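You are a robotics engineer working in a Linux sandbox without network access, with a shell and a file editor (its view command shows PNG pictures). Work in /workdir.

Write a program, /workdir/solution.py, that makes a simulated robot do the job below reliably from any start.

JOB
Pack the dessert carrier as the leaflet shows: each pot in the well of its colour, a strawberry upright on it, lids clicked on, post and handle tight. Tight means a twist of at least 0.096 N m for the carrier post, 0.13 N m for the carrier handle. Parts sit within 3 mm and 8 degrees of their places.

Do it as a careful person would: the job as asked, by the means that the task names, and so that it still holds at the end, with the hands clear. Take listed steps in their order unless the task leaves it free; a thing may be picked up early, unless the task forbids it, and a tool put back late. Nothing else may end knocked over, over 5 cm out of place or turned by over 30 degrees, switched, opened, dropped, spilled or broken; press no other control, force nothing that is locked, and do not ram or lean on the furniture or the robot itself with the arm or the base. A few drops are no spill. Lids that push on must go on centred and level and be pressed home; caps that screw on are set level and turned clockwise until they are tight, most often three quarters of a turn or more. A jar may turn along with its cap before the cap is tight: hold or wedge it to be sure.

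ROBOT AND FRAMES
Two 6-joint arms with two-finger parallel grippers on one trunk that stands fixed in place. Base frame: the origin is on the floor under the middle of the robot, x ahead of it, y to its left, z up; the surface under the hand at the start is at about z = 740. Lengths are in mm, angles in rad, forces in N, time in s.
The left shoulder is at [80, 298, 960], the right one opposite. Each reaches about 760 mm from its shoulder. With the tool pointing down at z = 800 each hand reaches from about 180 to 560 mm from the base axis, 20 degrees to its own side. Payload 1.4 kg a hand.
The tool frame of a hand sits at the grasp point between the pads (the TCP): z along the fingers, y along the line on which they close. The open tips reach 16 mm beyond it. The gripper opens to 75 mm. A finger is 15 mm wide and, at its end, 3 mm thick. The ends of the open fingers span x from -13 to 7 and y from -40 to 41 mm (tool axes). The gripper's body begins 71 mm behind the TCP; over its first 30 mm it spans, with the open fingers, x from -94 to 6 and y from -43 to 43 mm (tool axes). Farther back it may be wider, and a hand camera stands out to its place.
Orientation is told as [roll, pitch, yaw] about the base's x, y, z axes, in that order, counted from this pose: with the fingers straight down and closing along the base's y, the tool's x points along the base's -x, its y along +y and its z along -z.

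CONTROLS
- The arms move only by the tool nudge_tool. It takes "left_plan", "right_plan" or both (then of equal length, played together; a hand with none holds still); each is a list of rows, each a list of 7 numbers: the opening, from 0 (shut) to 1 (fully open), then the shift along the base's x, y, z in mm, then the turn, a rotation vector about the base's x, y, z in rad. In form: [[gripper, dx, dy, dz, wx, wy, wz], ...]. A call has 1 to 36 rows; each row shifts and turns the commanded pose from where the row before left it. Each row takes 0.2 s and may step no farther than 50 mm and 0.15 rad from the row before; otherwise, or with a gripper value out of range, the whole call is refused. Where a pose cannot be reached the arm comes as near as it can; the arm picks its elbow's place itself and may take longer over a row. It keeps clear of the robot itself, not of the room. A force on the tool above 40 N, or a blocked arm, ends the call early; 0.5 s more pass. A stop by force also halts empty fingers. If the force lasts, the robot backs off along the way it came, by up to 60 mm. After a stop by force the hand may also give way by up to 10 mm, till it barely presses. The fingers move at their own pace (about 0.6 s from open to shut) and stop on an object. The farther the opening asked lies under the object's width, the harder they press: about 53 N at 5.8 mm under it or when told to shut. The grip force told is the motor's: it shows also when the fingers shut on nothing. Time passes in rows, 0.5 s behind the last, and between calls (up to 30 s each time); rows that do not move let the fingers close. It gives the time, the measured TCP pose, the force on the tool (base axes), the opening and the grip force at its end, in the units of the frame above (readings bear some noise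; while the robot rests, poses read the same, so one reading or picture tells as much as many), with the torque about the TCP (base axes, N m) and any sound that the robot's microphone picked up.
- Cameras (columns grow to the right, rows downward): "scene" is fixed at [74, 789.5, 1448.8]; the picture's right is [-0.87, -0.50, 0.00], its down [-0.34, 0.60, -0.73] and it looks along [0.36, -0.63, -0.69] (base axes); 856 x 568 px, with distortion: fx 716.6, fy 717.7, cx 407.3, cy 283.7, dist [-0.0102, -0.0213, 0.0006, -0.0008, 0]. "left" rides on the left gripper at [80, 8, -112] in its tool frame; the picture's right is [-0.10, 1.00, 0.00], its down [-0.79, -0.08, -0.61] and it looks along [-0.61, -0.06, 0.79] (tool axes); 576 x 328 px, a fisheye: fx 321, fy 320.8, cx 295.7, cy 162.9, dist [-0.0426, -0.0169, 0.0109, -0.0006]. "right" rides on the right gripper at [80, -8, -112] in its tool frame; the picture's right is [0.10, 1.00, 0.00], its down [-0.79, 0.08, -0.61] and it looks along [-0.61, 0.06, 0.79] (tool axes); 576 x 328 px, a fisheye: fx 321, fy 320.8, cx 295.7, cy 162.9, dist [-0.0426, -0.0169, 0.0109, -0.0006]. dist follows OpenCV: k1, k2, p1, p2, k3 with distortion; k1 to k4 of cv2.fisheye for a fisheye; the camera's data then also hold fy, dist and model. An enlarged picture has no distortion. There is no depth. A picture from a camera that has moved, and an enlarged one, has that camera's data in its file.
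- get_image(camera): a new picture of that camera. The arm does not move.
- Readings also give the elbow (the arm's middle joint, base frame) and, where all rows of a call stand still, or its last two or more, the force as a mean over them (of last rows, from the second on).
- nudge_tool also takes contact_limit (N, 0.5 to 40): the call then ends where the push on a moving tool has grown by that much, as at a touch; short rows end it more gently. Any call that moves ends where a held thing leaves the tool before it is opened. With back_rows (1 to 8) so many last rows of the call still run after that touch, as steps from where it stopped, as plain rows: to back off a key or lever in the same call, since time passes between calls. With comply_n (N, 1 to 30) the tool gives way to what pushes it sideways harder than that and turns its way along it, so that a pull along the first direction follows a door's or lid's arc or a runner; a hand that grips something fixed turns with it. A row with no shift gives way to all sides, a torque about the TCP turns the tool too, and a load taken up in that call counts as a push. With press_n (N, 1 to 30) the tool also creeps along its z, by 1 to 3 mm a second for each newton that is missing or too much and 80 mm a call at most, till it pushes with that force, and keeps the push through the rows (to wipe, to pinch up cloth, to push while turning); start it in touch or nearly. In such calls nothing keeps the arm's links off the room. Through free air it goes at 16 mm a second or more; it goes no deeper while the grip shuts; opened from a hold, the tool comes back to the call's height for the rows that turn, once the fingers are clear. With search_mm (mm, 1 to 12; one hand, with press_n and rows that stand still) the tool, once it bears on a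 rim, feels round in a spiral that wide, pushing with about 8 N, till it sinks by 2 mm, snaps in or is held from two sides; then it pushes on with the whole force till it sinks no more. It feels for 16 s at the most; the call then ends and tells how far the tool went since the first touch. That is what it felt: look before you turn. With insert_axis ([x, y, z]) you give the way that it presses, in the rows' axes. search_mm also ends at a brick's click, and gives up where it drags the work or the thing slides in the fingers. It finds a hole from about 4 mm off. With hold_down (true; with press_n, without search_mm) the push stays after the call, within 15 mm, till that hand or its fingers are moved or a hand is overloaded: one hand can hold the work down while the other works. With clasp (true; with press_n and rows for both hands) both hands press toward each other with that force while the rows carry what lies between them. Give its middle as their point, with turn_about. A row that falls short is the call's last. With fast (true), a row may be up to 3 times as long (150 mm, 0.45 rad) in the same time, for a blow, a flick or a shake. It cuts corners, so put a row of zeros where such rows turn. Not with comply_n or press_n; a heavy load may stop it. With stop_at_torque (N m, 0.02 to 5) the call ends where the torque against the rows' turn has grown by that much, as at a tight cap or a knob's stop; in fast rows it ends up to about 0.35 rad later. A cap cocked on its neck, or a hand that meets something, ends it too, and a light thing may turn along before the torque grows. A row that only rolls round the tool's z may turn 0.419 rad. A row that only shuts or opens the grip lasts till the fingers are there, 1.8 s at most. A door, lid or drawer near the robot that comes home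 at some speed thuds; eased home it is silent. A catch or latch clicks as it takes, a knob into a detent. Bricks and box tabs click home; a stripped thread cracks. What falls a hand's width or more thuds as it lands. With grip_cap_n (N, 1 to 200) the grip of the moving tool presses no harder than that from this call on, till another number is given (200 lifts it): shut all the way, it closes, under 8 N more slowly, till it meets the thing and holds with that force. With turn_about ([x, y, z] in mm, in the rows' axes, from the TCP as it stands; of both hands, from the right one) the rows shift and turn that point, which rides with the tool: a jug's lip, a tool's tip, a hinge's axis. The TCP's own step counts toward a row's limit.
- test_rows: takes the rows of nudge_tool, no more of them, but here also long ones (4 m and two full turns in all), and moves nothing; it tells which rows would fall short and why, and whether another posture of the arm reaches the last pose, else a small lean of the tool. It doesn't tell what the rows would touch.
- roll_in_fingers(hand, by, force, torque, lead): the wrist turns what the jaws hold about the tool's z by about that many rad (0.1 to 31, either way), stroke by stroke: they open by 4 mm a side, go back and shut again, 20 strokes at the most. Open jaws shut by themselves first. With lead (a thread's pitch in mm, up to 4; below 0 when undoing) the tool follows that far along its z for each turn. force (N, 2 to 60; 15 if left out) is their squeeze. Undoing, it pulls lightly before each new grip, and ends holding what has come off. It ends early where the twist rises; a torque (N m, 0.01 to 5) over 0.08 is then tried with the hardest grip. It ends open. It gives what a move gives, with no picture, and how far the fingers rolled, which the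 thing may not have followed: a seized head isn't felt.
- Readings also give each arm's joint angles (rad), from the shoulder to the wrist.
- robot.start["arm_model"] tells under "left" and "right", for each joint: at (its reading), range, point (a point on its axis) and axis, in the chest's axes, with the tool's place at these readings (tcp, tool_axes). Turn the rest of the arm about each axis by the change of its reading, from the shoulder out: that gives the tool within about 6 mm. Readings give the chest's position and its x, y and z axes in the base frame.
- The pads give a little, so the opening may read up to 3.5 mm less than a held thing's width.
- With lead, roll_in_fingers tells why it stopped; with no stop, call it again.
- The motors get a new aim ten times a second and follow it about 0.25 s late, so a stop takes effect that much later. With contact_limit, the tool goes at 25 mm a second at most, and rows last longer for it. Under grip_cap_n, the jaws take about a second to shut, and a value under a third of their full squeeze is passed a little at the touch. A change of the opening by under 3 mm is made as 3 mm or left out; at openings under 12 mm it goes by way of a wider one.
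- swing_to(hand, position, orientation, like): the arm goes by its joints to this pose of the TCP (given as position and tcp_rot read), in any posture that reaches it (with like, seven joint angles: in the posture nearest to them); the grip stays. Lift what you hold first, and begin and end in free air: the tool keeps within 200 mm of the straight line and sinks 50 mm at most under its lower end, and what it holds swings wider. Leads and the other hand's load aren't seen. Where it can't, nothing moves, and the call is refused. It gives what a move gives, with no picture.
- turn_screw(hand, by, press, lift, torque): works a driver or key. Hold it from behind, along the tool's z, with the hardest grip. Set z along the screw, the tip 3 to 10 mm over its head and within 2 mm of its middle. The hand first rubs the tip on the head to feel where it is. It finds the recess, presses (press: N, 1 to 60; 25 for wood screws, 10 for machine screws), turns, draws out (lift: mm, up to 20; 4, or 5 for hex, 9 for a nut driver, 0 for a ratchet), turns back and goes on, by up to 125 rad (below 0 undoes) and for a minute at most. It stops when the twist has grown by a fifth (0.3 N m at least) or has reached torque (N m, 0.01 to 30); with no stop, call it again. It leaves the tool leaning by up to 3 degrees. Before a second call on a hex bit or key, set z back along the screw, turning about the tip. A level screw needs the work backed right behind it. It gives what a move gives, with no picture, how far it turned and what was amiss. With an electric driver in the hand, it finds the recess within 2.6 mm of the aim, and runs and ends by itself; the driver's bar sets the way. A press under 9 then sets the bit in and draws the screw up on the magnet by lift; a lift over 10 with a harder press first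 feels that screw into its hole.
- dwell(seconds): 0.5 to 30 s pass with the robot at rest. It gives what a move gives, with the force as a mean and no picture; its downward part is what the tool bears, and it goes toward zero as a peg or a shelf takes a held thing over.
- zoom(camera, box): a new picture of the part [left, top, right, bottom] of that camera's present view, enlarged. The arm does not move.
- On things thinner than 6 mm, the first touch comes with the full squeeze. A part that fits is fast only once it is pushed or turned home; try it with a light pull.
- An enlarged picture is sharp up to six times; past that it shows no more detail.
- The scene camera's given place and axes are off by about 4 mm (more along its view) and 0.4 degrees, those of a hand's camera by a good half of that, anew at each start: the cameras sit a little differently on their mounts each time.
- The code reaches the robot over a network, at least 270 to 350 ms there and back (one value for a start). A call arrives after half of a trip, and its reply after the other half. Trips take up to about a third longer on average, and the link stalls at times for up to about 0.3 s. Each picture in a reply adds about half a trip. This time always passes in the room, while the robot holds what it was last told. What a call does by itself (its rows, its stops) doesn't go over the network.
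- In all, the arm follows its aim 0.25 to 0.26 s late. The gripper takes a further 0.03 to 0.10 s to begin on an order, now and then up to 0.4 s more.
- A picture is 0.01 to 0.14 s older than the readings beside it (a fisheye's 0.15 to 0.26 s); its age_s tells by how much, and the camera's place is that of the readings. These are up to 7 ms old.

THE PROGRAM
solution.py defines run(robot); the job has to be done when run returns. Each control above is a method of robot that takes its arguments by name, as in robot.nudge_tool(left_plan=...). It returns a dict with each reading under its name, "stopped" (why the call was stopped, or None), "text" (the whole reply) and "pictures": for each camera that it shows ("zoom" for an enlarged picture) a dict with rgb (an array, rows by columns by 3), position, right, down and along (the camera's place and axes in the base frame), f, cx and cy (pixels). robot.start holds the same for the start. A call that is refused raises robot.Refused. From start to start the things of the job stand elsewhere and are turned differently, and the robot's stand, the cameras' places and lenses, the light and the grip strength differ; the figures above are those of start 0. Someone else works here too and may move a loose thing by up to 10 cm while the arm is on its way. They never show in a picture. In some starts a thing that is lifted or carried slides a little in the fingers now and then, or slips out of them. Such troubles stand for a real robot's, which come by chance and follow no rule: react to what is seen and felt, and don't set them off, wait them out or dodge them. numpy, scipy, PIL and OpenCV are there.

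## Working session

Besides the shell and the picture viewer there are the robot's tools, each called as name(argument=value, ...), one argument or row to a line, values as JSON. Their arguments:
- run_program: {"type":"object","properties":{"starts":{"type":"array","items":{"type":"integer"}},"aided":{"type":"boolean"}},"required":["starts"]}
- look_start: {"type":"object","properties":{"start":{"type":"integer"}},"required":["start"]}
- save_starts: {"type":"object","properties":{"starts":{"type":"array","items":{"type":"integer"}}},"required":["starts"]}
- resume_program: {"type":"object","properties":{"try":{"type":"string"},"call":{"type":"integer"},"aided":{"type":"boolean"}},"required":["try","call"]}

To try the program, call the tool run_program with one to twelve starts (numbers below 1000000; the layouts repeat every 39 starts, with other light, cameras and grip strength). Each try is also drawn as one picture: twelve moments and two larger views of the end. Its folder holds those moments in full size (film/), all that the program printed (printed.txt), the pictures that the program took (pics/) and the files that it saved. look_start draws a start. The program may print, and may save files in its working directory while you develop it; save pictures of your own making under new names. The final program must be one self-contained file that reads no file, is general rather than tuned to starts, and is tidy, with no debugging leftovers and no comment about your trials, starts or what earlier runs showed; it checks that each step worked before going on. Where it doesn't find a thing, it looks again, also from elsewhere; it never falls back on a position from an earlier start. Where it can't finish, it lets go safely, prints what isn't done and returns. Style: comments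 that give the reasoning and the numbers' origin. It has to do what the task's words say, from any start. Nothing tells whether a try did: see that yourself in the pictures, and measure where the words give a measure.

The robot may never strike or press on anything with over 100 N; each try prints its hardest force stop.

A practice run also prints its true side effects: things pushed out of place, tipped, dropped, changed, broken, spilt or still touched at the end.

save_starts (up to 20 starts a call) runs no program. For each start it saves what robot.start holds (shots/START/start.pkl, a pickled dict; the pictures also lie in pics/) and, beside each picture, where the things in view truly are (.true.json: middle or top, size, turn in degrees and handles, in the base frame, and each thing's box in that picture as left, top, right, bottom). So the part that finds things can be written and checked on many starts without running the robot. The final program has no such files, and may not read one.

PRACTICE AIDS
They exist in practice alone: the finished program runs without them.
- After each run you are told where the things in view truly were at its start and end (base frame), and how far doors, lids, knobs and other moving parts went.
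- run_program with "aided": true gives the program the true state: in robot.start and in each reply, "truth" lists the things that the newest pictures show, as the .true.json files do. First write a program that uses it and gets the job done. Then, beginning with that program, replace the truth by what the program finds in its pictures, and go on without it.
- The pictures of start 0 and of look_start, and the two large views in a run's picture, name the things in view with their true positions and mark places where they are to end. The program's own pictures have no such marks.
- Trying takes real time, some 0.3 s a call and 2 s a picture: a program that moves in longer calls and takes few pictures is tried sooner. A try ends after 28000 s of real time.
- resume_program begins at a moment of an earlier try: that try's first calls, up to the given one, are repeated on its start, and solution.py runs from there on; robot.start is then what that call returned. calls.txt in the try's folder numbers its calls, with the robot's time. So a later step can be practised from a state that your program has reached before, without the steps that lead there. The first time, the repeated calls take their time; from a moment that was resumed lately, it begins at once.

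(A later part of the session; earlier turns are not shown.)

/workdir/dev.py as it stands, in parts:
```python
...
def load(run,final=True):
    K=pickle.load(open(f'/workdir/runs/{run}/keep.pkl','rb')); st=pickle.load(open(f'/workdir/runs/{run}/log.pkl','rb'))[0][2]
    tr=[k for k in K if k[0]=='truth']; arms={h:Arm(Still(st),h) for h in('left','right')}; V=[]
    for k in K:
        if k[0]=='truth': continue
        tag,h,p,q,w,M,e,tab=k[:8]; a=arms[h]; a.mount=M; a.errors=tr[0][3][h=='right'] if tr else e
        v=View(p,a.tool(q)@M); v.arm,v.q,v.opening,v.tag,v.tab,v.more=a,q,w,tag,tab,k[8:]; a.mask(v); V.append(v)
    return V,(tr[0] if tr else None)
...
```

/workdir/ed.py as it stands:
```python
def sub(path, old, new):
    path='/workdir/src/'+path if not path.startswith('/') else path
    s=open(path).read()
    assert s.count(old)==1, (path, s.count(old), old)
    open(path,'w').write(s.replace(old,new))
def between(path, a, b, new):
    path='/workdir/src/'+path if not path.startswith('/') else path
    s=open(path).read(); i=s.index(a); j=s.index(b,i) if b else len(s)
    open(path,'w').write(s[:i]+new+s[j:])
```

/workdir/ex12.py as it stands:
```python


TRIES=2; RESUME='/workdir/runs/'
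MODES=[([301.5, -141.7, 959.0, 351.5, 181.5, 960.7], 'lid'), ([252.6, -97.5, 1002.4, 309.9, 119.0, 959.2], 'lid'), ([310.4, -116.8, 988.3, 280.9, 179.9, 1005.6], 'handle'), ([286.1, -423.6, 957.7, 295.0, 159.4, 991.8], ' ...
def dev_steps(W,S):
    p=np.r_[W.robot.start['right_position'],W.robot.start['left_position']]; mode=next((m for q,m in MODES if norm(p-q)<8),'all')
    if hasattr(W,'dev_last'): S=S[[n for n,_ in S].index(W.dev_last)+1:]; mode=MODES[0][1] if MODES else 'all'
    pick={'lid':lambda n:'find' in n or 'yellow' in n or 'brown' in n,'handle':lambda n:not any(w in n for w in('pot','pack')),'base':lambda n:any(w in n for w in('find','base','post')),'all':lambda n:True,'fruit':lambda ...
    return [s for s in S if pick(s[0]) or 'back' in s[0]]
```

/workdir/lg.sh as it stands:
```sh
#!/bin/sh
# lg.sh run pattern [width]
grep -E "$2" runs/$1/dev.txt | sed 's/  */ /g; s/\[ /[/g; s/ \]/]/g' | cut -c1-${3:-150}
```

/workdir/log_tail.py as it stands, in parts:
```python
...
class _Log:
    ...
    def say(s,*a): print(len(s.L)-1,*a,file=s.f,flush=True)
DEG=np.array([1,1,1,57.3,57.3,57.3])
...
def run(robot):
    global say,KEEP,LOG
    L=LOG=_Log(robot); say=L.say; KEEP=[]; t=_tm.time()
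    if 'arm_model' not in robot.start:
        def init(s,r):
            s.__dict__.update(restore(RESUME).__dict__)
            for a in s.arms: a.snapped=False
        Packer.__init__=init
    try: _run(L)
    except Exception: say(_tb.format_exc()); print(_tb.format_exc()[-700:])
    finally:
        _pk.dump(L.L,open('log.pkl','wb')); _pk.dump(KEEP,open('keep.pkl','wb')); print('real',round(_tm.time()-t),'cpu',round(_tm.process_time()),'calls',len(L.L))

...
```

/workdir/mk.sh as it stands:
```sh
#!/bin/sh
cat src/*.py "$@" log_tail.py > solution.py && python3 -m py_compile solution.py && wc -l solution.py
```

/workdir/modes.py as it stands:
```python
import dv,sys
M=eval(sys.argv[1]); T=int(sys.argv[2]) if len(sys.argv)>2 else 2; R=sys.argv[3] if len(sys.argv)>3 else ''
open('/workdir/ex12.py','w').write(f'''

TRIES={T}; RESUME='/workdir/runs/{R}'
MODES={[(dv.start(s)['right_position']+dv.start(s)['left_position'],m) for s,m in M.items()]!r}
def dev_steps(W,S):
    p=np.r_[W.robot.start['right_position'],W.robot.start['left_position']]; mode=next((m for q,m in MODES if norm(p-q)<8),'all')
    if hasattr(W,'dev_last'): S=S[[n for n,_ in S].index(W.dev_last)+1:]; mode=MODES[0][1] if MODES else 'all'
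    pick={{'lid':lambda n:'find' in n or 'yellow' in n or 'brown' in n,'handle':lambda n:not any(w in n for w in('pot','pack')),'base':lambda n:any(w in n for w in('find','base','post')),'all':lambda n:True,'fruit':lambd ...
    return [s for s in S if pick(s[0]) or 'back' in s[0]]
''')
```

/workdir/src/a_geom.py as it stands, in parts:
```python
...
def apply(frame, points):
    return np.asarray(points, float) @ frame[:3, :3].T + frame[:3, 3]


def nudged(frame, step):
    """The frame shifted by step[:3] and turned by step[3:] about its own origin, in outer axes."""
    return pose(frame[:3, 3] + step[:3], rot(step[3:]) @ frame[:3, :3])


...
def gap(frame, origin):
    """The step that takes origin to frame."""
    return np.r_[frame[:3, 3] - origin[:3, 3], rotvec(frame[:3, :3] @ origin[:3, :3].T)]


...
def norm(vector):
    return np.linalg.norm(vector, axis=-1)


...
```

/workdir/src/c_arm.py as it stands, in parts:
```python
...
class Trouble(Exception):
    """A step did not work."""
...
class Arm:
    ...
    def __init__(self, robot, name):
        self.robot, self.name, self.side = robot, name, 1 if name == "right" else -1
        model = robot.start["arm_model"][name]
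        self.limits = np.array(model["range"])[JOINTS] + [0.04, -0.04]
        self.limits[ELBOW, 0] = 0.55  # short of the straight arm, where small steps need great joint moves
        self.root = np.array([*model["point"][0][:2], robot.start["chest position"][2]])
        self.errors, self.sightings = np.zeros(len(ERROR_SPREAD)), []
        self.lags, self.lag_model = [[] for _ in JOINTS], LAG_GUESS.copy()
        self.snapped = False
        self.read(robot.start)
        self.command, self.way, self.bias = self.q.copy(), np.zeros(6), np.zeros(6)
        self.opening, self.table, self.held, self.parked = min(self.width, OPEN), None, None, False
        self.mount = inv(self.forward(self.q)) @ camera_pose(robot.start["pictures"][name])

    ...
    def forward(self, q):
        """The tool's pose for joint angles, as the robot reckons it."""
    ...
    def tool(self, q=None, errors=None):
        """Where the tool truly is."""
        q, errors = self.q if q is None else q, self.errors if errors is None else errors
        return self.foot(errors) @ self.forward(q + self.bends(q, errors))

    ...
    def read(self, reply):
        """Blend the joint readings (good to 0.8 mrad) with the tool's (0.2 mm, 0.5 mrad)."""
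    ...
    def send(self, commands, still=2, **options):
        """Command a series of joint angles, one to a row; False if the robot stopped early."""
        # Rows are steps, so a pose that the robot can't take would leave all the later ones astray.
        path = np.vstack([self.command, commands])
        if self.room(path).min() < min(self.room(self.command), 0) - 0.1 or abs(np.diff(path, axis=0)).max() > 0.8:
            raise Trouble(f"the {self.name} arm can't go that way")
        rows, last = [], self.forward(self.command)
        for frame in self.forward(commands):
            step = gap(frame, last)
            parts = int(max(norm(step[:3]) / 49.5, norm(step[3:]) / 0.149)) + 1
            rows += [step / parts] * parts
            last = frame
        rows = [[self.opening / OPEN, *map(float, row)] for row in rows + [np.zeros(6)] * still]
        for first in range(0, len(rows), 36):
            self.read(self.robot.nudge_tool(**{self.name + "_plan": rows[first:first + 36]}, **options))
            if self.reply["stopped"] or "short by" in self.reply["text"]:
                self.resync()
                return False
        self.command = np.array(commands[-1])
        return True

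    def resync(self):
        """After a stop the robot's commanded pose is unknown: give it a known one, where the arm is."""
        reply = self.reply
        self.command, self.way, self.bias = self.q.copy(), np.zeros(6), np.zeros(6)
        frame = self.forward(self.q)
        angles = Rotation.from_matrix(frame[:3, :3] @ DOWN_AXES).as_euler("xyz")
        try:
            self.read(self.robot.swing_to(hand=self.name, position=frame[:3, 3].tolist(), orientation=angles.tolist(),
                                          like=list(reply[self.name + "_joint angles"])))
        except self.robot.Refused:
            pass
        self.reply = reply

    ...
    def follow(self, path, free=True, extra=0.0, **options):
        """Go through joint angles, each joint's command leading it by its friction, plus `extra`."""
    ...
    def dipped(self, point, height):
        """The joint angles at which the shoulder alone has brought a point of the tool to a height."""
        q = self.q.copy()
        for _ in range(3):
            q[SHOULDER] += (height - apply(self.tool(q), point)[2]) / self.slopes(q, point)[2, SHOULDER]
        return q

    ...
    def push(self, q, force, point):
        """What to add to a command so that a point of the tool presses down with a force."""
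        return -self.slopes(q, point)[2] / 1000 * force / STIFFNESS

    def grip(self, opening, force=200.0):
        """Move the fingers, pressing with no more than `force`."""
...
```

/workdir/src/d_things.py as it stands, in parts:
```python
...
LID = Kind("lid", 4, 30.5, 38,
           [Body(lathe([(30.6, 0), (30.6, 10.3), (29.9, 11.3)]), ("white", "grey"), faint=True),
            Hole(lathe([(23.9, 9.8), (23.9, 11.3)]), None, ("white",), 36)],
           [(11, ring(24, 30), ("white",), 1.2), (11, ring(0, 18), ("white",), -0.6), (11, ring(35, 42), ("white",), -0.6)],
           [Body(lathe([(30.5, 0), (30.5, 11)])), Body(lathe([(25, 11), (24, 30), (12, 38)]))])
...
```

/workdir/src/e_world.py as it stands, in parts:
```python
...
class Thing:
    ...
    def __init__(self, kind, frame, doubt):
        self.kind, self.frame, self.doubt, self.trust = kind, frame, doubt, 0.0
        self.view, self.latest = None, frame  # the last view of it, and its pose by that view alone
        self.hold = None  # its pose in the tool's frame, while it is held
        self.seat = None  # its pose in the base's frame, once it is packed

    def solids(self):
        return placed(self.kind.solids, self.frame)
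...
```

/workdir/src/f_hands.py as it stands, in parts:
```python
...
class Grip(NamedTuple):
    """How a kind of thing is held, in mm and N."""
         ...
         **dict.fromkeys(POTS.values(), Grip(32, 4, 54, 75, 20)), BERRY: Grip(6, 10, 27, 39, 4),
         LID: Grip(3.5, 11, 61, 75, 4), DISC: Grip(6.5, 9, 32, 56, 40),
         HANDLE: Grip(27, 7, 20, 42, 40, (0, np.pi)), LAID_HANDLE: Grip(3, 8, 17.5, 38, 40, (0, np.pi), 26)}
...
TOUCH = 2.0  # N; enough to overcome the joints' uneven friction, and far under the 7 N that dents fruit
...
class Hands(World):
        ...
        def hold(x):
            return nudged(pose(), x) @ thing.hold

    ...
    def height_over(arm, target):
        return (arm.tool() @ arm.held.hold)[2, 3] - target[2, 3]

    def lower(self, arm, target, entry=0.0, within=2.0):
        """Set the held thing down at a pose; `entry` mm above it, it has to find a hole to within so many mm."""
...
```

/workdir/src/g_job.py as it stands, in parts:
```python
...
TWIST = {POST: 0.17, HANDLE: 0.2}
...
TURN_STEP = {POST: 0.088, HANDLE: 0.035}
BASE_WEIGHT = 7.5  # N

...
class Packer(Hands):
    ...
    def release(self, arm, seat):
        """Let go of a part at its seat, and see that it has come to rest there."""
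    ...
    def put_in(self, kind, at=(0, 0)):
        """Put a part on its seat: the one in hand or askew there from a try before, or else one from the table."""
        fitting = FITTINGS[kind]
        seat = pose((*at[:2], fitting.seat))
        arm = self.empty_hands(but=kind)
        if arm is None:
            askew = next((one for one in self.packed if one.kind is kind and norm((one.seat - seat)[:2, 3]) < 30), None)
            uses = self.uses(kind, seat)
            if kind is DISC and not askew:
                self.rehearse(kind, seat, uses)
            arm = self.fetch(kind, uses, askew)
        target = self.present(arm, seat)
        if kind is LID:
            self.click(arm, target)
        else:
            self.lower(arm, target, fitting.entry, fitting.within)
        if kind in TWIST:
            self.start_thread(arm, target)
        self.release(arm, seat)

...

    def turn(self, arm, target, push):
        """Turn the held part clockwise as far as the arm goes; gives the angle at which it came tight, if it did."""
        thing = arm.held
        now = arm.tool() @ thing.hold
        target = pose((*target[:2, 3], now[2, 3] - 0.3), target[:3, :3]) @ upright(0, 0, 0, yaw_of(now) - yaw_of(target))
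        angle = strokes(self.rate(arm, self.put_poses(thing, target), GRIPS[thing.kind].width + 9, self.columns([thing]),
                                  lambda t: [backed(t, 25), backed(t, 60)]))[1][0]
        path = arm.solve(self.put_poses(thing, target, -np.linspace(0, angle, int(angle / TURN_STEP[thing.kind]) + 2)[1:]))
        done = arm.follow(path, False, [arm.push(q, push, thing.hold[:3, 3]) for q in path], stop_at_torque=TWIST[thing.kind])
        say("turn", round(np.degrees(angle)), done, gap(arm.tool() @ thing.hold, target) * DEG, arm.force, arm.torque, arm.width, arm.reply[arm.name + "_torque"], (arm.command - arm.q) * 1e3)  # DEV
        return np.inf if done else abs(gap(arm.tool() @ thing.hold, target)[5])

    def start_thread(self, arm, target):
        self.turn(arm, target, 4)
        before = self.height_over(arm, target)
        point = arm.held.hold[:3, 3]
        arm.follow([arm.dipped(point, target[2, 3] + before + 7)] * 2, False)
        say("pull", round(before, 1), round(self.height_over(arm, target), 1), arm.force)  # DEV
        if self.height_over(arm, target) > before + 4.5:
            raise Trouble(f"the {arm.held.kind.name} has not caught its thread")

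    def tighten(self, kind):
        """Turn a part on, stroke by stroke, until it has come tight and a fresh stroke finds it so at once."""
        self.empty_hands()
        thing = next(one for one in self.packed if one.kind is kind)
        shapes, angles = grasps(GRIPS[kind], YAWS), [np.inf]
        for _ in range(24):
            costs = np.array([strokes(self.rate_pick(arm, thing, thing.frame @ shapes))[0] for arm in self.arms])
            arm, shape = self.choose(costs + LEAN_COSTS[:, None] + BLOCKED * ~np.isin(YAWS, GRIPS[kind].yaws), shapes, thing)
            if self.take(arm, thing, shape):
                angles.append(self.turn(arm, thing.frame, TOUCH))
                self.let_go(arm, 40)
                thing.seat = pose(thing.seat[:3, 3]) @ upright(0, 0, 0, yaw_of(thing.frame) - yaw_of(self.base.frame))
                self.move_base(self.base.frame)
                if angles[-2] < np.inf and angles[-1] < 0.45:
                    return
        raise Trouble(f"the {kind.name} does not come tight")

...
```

```bash
cd /workdir && for r in 015_start10 015_start23 016_start10 016_start23 016_start33 016_start12; do python3 - $r <<'E'
import re,sys
t=open(f'runs/{sys.argv[1]}/dev.txt').read(); out=[];tot=0
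for l in t.split('\n'):
    m=re.match(r'\d+ turn (\d+) (\w+) \[([^\]]*)\]',l)
    if m: a=abs(float(m[3].split()[-1])); tot+=a; out.append(f"{a:.0f}{'' if m[2]=='True' else '!'}")
    if 'CKPT tighten' in l: out.append(f'={tot:.0f} |'); tot=0
print(sys.argv[1],*out)
E
done; sed -n 150,158p runs/016_start8/calls.txt; ls runs/016_start8/film; python3 - <<'E'
import pickle,numpy as np
np.set_printoptions(linewidth=200,suppress=True,precision=2)
L=pickle.load(open('/workdir/runs/016_start8/log.pkl','rb'))
for i in range(151,157): r=L[i][2]; print(i,L[i][0],r['right_position'],r['right_width'],r['right_gripper_force'],{k:v for k,v in L[i][1].items() if 'plan' not in k})
print(np.array(L[154][1]['right_plan'])[:8])
E
```

```text
015_start10 180 180 180 180 180 180 180 173! 6! =1437 |
015_start23 180 180 180 180 180 180 180 179! 6! =1443 |
016_start10 180 180 180 180 180 180 180 178! 4! =1441 | 180 180 180 180 180 180 179 180 117! 1! =1557 |
016_start23 59! 180 180 180 180 180 180 180 118! 3! =1439 | 180 180 180 180 180 180 180 180 118! 2! =1559 |
016_start33 47! 180 180 180 180 180 180 180 129! 3! =1436 |
016_start12 180 180 180 180 180 180 180 179 4! 5! =1447 |
150 325.7 s nudge_tool
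151 327.8 s nudge_tool
152 328.9 s nudge_tool
153 331.1 s nudge_tool
154 333.3 s nudge_tool
155 334.4 s swing_to
156 337.4 s nudge_tool
157 340.9 s nudge_tool
158 344.2 s nudge_tool
00_0s.png
01_29s.png
02_49s.png
03_82s.png
04_114s.png
05_158s.png
06_189s.png
07_235s.png
08_295s.png
09_372s.png
10_444s.png
11_530s.png
151 nudge_tool [380.1, -216.2, 757.7] 58.1 3.6 {'grip_cap_n': 4}
152 nudge_tool [380.1, -216.2, 757.7] 58.1 3.4 {}
153 nudge_tool [379.2, -216.4, 791.2] 58.1 3.3 {}
154 nudge_tool [379.2, -208.4, 860.5] 44.5 0.1 {}
155 swing_to [379.3, -208.8, 860.3] 29.4 0.0 {'hand': 'right', 'position': [379.136555328764, -208.27334846986463, 860.4827569383466], 'orientation': [0.013788092424353054, -0.21526722676460053, 0.29298556208380555], 'like': [0.274, 0.291, 0.0, 1.962, 0.672, 1.553, -0.019]}
156 nudge_tool [380.7, -210.7, 956.0] 0.0 3.6 {}
[[ 0.   -0.71 -0.2  16.82 -0.    0.   -0.  ]
 [ 0.   -0.65 -0.16 30.38  0.   -0.   -0.  ]
 [ 0.   -0.38 -0.1  16.54  0.   -0.   -0.  ]
 [ 0.   -0.16 -0.04  5.85  0.   -0.   -0.  ]
 [ 0.   -1.72  8.34  0.76  0.01 -0.    0.08]
 [ 0.   -2.11 10.33  1.47  0.   -0.    0.12]
 [ 0.   -2.69 10.33  1.44  0.   -0.    0.12]
 [ 0.   -3.27 10.28  1.4   0.   -0.    0.12]]
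```

```bash
cd /workdir && python3 - <<'E'
from ed import *
between('c_arm.py','''        rows, last = [], self.forward(self.command)
''','''        rows = [[self.opening''','''        rows = []
        for frame in self.forward(commands):
            step = gap(frame, self.aimed)
            for parts in range(int(max(norm(step[:3]) / 49.5, norm(step[3:]) / 0.149)) + 1, 0, -1):
                # The robot rounds each shift to 0.1 mm, which adds up over many rows unless the rest is carried on.
                step = gap(frame, self.aimed) / parts
                rows.append(np.r_[step[:3].round(1), step[3:].round(4)])
                self.aimed = nudged(self.aimed, rows[-1])
''')
sub('c_arm.py','''        self.opening, self.table, self.held''','''        self.aimed = self.forward(self.q)  # the robot's commanded pose
        self.opening, self.table, self.held''')
sub('c_arm.py','''        frame = self.forward(self.q)
        angles =''','''        frame = self.aimed = self.forward(self.q)
        angles =''')
sub('e_world.py','''once it is packed
''','''once it is packed
        self.turned = 0.0  # how far it has been screwed on
''')
sub('g_job.py','''        return np.inf if done else abs(gap(arm.tool() @ thing.hold, target)[5])''','''        turned = abs(gap(arm.tool() @ thing.hold, target)[5])
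        thing.turned += turned
        return np.inf if done else turned''')
sub('g_job.py','''if angles[-2] < np.inf and angles[-1] < 0.45:''','''if angles[-2] < np.inf and angles[-1] < 0.45 and thing.turned > LEAST_TURN:''')
sub('g_job.py','''BASE_WEIGHT =''','''LEAST_TURN = 6 * np.pi  # both threads run for four turns: what sticks much sooner is cocked, not tight
BASE_WEIGHT =''')
sub('g_job.py','''self.turn(arm, thing.frame, TOUCH))''','''self.turn(arm, thing.frame, 3))''')
sub('g_job.py','''        self.turn(arm, target, 4)
''','''        arm.held.turned = 0.0
        self.turn(arm, target, 4)
''')
between('g_job.py','''        if kind is LID:
            self.click(''','''    def turn(self, arm''','''        arm.snapped = False
        self.lower(arm, target, fitting.entry, fitting.within)
        if kind is LID:
            self.click(arm, target)
        if kind in TWIST:
            self.start_thread(arm, target)
        self.release(arm, seat)

    def click(self, arm, target):
        """Press a lid home, which takes about 12 N. On its pot it no longer bends, so it can be gripped firmly."""
        point = arm.held.hold[:3, 3]
        arm.grip(0, 25)
        for force in (6, 9, 12, 15, 18, 22):
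            if not arm.snapped and self.height_over(arm, target) > -6:
                q = arm.dipped(point, apply(arm.tool(), point)[2] - 1)
                arm.follow([q, q], False, arm.push(q, force, point))
                say("press", force, gap(arm.tool() @ arm.held.hold, target) * DEG, arm.force, arm.width, arm.snapped)  # DEV
        if not arm.snapped:
            raise Trouble("the lid does not click on")

''')
sub('f_hands.py','LID: Grip(3.5, 11, 61, 75, 4)','LID: Grip(3.5, 11, 61, 75, 7)')
s=open('log_tail.py').read()
s=s.replace("for a in s.arms: a.snapped=False","for a in s.arms: a.snapped=False; a.aimed=getattr(a,'aimed',a.forward(a.command))")
open('log_tail.py','w').write(s)
E
python3 modes.py "{8:'lid'}" 2 016_start8/ck_142.pkl && ./mk.sh ex12.py; ls runs/016_start8/*.pkl; sed -n 141,144p runs/016_start8/calls.txt
```

```text
2116 solution.py
runs/016_start8/ck_119.pkl
runs/016_start8/ck_142.pkl
runs/016_start8/ck_213.pkl
runs/016_start8/ck_245.pkl
runs/016_start8/ck_246.pkl
runs/016_start8/ck_48.pkl
runs/016_start8/ck_73.pkl
runs/016_start8/ck_97.pkl
runs/016_start8/keep.pkl
runs/016_start8/log.pkl
141 306.4 s nudge_tool
142 306.7 s get_image
143 313.2 s nudge_tool
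144 316.7 s nudge_tool
```

resume_program(
  try="016_start8",
  call=142,
)

```text
start 8: the program ran to its end; ended at 307 s after 0 calls; force stops 0; side effects: none; picture: runs/017_start8/film.png
truly, at the start (base frame, mm): carrier base middle [375.0, -35.0, 754.0], turned -55.0 degrees; strawberry fluff pot middle [319.0, 392.0, 770.0], turned 106.0 degrees; small strawberry middle [405.0, 167.0, 755.0], turned 113.0 degrees; lemon fluff pot middle [532.0, 290.0, 770.0], turned -57.0 degrees; small strawberry middle [331.0, 208.0, 761.0], turned -43.0 degrees; chocolate fluff pot middle [530.0, 202.0, 770.0], turned 109.0 degrees; small strawberry middle [406.0, 347.0, 755.0], turned 98.0 degrees; blueberry fluff pot middle [566.0, 83.0, 770.0], turned -14.0 degrees; small strawberry middle [240.0, 144.0, 755.0], turned 15.0 degrees; cool pack middle [466.0, 431.0, 774.0], turned -56.0 degrees; keeper disc middle [560.0, -286.0, 749.0], turned -91.0 degrees; dome lid middle [241.0, -230.0, 759.0], turned 107.0 degrees; dome lid middle [282.0, -340.0, 759.0], turned -97.0 degrees; dome lid middle [380.0, -216.0, 759.0], turned -90.0 degrees; dome lid middle [405.0, -320.0, 759.0], turned 50.0 degrees; carrier post middle [358.0, -481.0, 808.0], turned -71.0 degrees
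truly, at the end (base frame, mm): carrier base middle [375.0, -35.0, 754.0], turned -55.0 degrees; small strawberry middle [438.0, -47.0, 822.0], turned 50.0 degrees; lemon fluff pot middle [363.0, -100.0, 785.0], turned -24.0 degrees; small strawberry middle [363.0, -100.0, 822.0], turned -18.0 degrees; chocolate fluff pot middle [440.0, -46.0, 785.0], turned 14.0 degrees; blueberry fluff pot middle [566.0, 83.0, 770.0], turned -14.0 degrees; small strawberry middle [240.0, 144.0, 755.0], turned 15.0 degrees; cool pack middle [466.0, 431.0, 774.0], turned -56.0 degrees; keeper disc middle [560.0, -286.0, 749.0], turned -91.0 degrees; dome lid middle [241.0, -230.0, 759.0], turned 107.0 degrees; dome lid middle [282.0, -340.0, 759.0], turned -97.0 degrees; dome lid middle [380.0, -216.0, 759.0], turned -90.0 degrees; dome lid middle [405.0, -320.0, 759.0], turned 50.0 degrees; carrier post middle [358.0, -481.0, 808.0], turned -71.0 degrees; carrier handle middle [436.0, -461.0, 759.0], turned -4.0 degrees; fruit slate middle [294.0, 225.0, 743.0], turned -90.0 degrees
Traceback (most recent call last):
  File "solution.py", line 2098, in run
    try: _run(L)
         ~~~~^^^
  File "solution.py", line 2047, in run
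    packer = Packer(robot)
  File "solution.py", line 1023, in __init__
    self.robot, self.arms = robot, [Arm(robot, name) for name in ("left", "right")]
                                    ~~~^^^^^^^^^^^^^
  File "solution.py", line 415, in __init__
    self.mount = inv(self.forward(self.q)) @ camera_pose(robot.start["pictures"][name])
                                                         ~~~~~~~~~~~~~~~~~~~~~~~^^^^^^
KeyError: 'right'

real 0 cpu 1 calls 1
```

```bash
cd /workdir && sed -i "s/if 'arm_model' not in robot.start:/if RESUME.endswith('.pkl'):/; s/p=np.r_\[W.robot.start\['right_position'\],W.robot.start\['left_position'\]\]/p=np.r_[W.robot.start.get('right_position',[0]*3),W.robot.start.get('left_position',[0]*3)]/" log_tail.py modes.py && python3 modes.py "{8:'lid'}" 2 016_start8/ck_142.pkl && ./mk.sh ex12.py
```

```text
2116 solution.py
```

resume_program(
  try="016_start8",
  call=142,
)

```text
start 8: the program ran to its end; ended at 633 s after 168 calls; force stops 0; side effects: none; picture: runs/018_start8/film.png
truly, at the start (base frame, mm): carrier base middle [375.0, -35.0, 754.0], turned -55.0 degrees; strawberry fluff pot middle [319.0, 392.0, 770.0], turned 106.0 degrees; small strawberry middle [405.0, 167.0, 755.0], turned 113.0 degrees; lemon fluff pot middle [532.0, 290.0, 770.0], turned -57.0 degrees; small strawberry middle [331.0, 208.0, 761.0], turned -43.0 degrees; chocolate fluff pot middle [530.0, 202.0, 770.0], turned 109.0 degrees; small strawberry middle [406.0, 347.0, 755.0], turned 98.0 degrees; blueberry fluff pot middle [566.0, 83.0, 770.0], turned -14.0 degrees; small strawberry middle [240.0, 144.0, 755.0], turned 15.0 degrees; cool pack middle [466.0, 431.0, 774.0], turned -56.0 degrees; keeper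 disc middle [560.0, -286.0, 749.0], turned -91.0 degrees; dome lid middle [241.0, -230.0, 759.0], turned 107.0 degrees; dome lid middle [282.0, -340.0, 759.0], turned -97.0 degrees; dome lid middle [380.0, -216.0, 759.0], turned -90.0 degrees; dome lid middle [405.0, -320.0, 759.0], turned 50.0 degrees; carrier post middle [358.0, -481.0, 808.0], turned -71.0 degrees
truly, at the end (base frame, mm): carrier base middle [375.0, -35.0, 754.0], turned -55.0 degrees; strawberry fluff pot middle [319.0, 392.0, 770.0], turned 106.0 degrees; small strawberry middle [438.0, -47.0, 822.0], turned 49.0 degrees; lemon fluff pot middle [364.0, -101.0, 785.0], turned -23.0 degrees; small strawberry middle [364.0, -100.0, 822.0], turned -17.0 degrees; chocolate fluff pot middle [440.0, -46.0, 785.0], turned 13.0 degrees; small strawberry middle [406.0, 347.0, 755.0], turned 98.0 degrees; blueberry fluff pot middle [566.0, 83.0, 770.0], turned -14.0 degrees; small strawberry middle [240.0, 144.0, 755.0], turned 15.0 degrees; cool pack middle [466.0, 431.0, 774.0], turned -56.0 degrees; keeper disc middle [560.0, -286.0, 749.0], turned -91.0 degrees; dome lid middle [241.0, -230.0, 759.0], turned 107.0 degrees; dome lid middle [282.0, -340.0, 759.0], turned -97.0 degrees; dome lid middle [364.0, -101.0, 826.0], turned -36.0 degrees; dome lid middle [440.0, -46.0, 826.0], turned 163.0 degrees; carrier post middle [358.0, -481.0, 808.0], turned -71.0 degrees
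T 71 the lid does not go into its place
The carrier is packed.
real 354 cpu 21 calls 169
```

```bash
cd /workdir && ./lg.sh 018_start8 "grip|STOP|TROU|dip|lower|press|CHECK|held" 130
```

```text
11 grip lid 56.4 8.7 -1.0 [-0.7 -1.13 0.27 -0.12 0.23 -0.19]
14 held lid 0.69 57 [-0.56 0.12 -0.51 -0.02 -0.62 0.01] [0.51 0.31 1.06 0.53 0.89 0.57]
19 dip [0. 0.] [0.1 -0.26 7.32 -0.34 0.7 -0.29] [-0.95 -0.92 5.47]
22 dip [1.73 1.] [1.75 -0.31 6.97 -0.2 0.55 -0.43] [-0.8 -0.71 4.51]
26 dip [0. 2.] [0.36 1.84 6.25 0.41 1.02 -0.24] [-1.68 -0.56 4.44]
29 dip [-1.73 1.] [-2.04 0.29 6.83 0.04 1.46 -0.2] [0.04 -0.16 4.91]
32 dip [-1.73 -1.] [-2.94 -2.32 6.3 -0.75 1.61 -0.32] [-1.23 -0.81 5.1]
36 dip [-0. -2.] [-0.62 -2.17 5.71 -0.66 1.28 -0.45] [-2.28 -0.48 4.76]
42 dip [1.73 -1.] [0.01 -0.6 5.39 -0.41 1.18 -0.33] [-0.81 -0.24 3.88]
45 dip [2.07 3.19] [1.92 2.51 5.58 0.34 0.85 -0.19] [-0.99 -0.01 3.35]
50 dip [-1.73 3.39] [-1.36 2.76 6.83 0.49 1.49 0.01] [-1.17 -0.75 4.72]
55 dip [-3.79 0.2] [-4.17 -0.38 7.3 0. 2.27 -0.22] [-1.54 -0.51 4.61]
58 dip [-2.07 -3.19] [-2.58 -3.5 5.88 -1.11 1.79 -0.37] [-0.67 -0.29 4.3]
63 dip [1.73 -3.39] [-0.26 -3.9 5.98 -1.49 1.09 -0.36] [-1.02 -0.6 3.82]
69 dip [3.79 -0.2] [3. -0.01 5.44 -0.4 0.64 -0.33] [-0.84 -0.55 4.2]
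70 TROUBLE the lid does not go into its place
103 held lid 0.68 56 [-1.14 0.07 -1.36 0.01 -0.56 -0.] [0.53 0.32 1.06 0.53 0.85 0.57]
107 dip [0. 0.] [-0.19 -1. 6.95 -0.26 0.61 -0.04] [-1.04 -0.77 5.03]
110 dip [1.73 1.] [2.01 1.11 5.49 0.18 0.43 -0.03] [-1.2 -0.73 4.74]
114 dip [0. 2.] [0.62 1.35 5.17 0.35 0.84 0.02] [-1.38 -0.75 3.82]
115 lower [1.52 1.32 4.71 0.14 0.55 0.04] [-1.28 0.29 6.15]
118 press 6 [1.31 -0.05 -0.7 -0.09 0.85 -0.05] [-0.15 -0.56 5.96] 59.5 False
119 press 9 [0.94 -0.04 -1.6 -0.13 0.96 -0.07] [-0.82 -1.11 10.45] 59.5 False
120 press 12 [0.85 -0.23 -3.3 -0.13 1.18 -0.06] [-0.99 -1.48 13.86] 59.5 True
124 CHECK lid 0.83 80 [0.24 -0.27 1.06 0.04 -0.07 -0.]
133 grip lid 58.2 4.3 -1.7 [-1.24 -0.83 -0.44 0.02 0.01 -0.1]
136 held lid 0.64 54 [-0.67 0.33 0.07 -0.09 0.2 0.03] [0.47 0.3 0.99 0.52 0.8 0.57]
142 dip [0. 0.] [0.72 -0.54 7.52 -0.5 0.23 0.01] [-0.67 -0.46 3.39]
150 dip [1.73 1.] [-0.22 1.92 6.16 0.13 0.54 0.07] [-0.27 0.09 4.6]
153 dip [0. 2.] [-0.3 1.18 5.79 0.08 0.68 0.] [-0.31 -0.33 3.36]
156 dip [-1.73 1.] [-0.96 0.81 4.51 0.01 0.92 -0.04] [-0.8 -0.24 3.61]
157 lower [-0.81 0.67 2.67 -0.19 0.83 -0.03] [0.22 0.33 5.75]
160 press 6 [-1.04 0.16 2.16 -0.21 0.99 -0.06] [-1.36 -0.92 7.04] 59.4 False
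161 press 9 [-1. -0.28 1.06 -0.46 1.15 -0.02] [-1.65 -1.69 10.54] 59.4 False
162 press 12 [-1.03 -0.56 0.65 -0.6 1.25 -0.08] [-1.1 -1.46 13.88] 59.4 False
163 press 15 [-1.25 -1.5 -3.56 -0.99 1.51 -0.1] [-1.19 -1.56 15.94] 59.4 True
167 CHECK lid 0.73 70 [-0.47 0.52 0.72 0.05 -0.04 -0.]
```

```bash
cd /workdir && ls && wc -l src/*.py && cat mk.sh modes.py log_tail.py lg.sh
```

```text
__pycache__
an1.py
an2.py
col1.py
dev.py
dv.py
ed.py
ex1.py
ex10.py
ex11.py
ex12.py
ex2.py
ex3.py
ex4.py
ex5.py
ex6.py
ex7.py
ex8.py
ex9.py
fit0.py
kin.py
layouts.py
lg.sh
log_tail.py
m1.py
m2.py
m3.py
mk.sh
modes.py
pics
plot.py
runs
shots
solution.py
src
src_bak14
src_bak15
start0
t1.py
t2.py
t_board.py
t_cal.py
t_det.py
t_drift.py
t_drift2.py
t_drift3.py
t_fing.py
t_fing2.py
t_fing3.py
t_fing4.py
t_fit.py
t_h.py
t_h2.py
t_h3.py
t_hand.py
t_k.py
t_keys.py
t_l2.py
t_lay.py
t_lid.py
t_lid2.py
t_meet.py
t_n.py
t_near.py
t_pl.py
t_pl2.py
t_post.py
t_post2.py
t_prof.py
t_self.py
t_shape.py
t_site.py
t_sl.py
t_stiff.py
t_stop.py
t_survey.py
t_top.py
t_v.py
t_x.py
tools_sheet.py
v
    80 src/a_geom.py
   277 src/b_vision.py
   383 src/c_arm.py
   183 src/d_things.py
   265 src/e_world.py
   502 src/f_hands.py
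   302 src/g_job.py
    69 src/h_run.py
  2061 total
#!/bin/sh
cat src/*.py "$@" log_tail.py > solution.py && python3 -m py_compile solution.py && wc -l solution.py
import dv,sys
M=eval(sys.argv[1]); T=int(sys.argv[2]) if len(sys.argv)>2 else 2; R=sys.argv[3] if len(sys.argv)>3 else ''
open('/workdir/ex12.py','w').write(f'''

TRIES={T}; RESUME='/workdir/runs/{R}'
MODES={[(dv.start(s)['right_position']+dv.start(s)['left_position'],m) for s,m in M.items()]!r}
def dev_steps(W,S):
    p=np.r_[W.robot.start.get('right_position',[0]*3),W.robot.start.get('left_position',[0]*3)]; mode=next((m for q,m in MODES if norm(p-q)<8),'all')
    if hasattr(W,'dev_last'): S=S[[n for n,_ in S].index(W.dev_last)+1:]; mode=MODES[0][1] if MODES else 'all'
    pick={{'lid':lambda n:'find' in n or 'yellow' in n or 'brown' in n,'handle':lambda n:not any(w in n for w in('pot','pack')),'base':lambda n:any(w in n for w in('find','base','post')),'all':lambda n:True,'fruit':lambda n:'find' in n or 'pot' in n,'find':lambda n:'find' in n}}[mode]
    return [s for s in S if pick(s[0]) or 'back' in s[0]]
''')


import pickle as _pk, time as _tm, traceback as _tb
np.set_printoptions(linewidth=200,suppress=True,precision=2)
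class _Log:
    def __init__(s,r): s._r=r; s.start=r.start; s.Refused=r.Refused; s.L=[('start',{},r.start)]; s.f=open('dev.txt','w')
    def __getattr__(s,n):
        f=getattr(s._r,n)
        def g(**k):
            r=f(**k); s.L.append((n,k,r))
            if r.get('stopped'): s.say('STOPPED',n,r['stopped'])
            if r.get('heard'): s.say('SOUND',r['heard'])
            if 'short by' in r.get('text',''): s.say('SHORT',r['text'][r['text'].index('short by')-90:][:120])
            return r
        return g
    def say(s,*a): print(len(s.L)-1,*a,file=s.f,flush=True)
DEG=np.array([1,1,1,57.3,57.3,57.3])
def keep(tag,v,*more): KEEP.append((f'{len(LOG.L)-1} '+tag,v.arm.name,v.picture,v.q,v.opening,v.arm.mount.copy(),v.arm.errors.copy(),v.arm.table,*more))
_run=run
def run(robot):
    global say,KEEP,LOG
    L=LOG=_Log(robot); say=L.say; KEEP=[]; t=_tm.time()
    if RESUME.endswith('.pkl'):
        def init(s,r):
            s.__dict__.update(restore(RESUME).__dict__)
            for a in s.arms: a.snapped=False; a.aimed=getattr(a,'aimed',a.forward(a.command))
        Packer.__init__=init
    try: _run(L)
    except Exception: say(_tb.format_exc()); print(_tb.format_exc()[-700:])
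    finally:
        _pk.dump(L.L,open('log.pkl','wb')); _pk.dump(KEEP,open('keep.pkl','wb')); print('real',round(_tm.time()-t),'cpu',round(_tm.process_time()),'calls',len(L.L))

import copyreg as _cr, os as _os
class _P(_pk.Pickler):
    def persistent_id(s,o):
        if o is LOG: return ('robot',)
        if isinstance(o,Kind): return ('kind',_KINDS.index(o))
        if isinstance(o,type) and o.__name__ in globals() and globals()[o.__name__] is o and o.__module__==Kind.__module__: return ('cls',o.__name__)
        if isinstance(o,View): return ('none',)
class _U(_pk.Unpickler):
    def persistent_load(s,p): return {'robot':lambda:LOG,'kind':lambda:_KINDS[p[1]],'cls':lambda:globals()[p[1]],'none':lambda:None}[p[0]]()
_KINDS=[BASE,POST,PACK,*POTS.values(),BERRY,LID,DISC,LAID_HANDLE,HANDLE]+[k for k in list(globals().values()) if isinstance(k,Kind)]
def checkpoint(W,tag):
    say('CKPT',tag,LOG.L[-1][2].get('t')); W.dev_last=tag
    with open(f'ck_{len(LOG.L)-1}.pkl','wb') as f: _P(f).dump(W)
def restore(path): return _U(open(path,'rb')).load()
#!/bin/sh
# lg.sh run pattern [width]
grep -E "$2" runs/$1/dev.txt | sed 's/  */ /g; s/\[ /[/g; s/ \]/]/g' | cut -c1-${3:-150}
```

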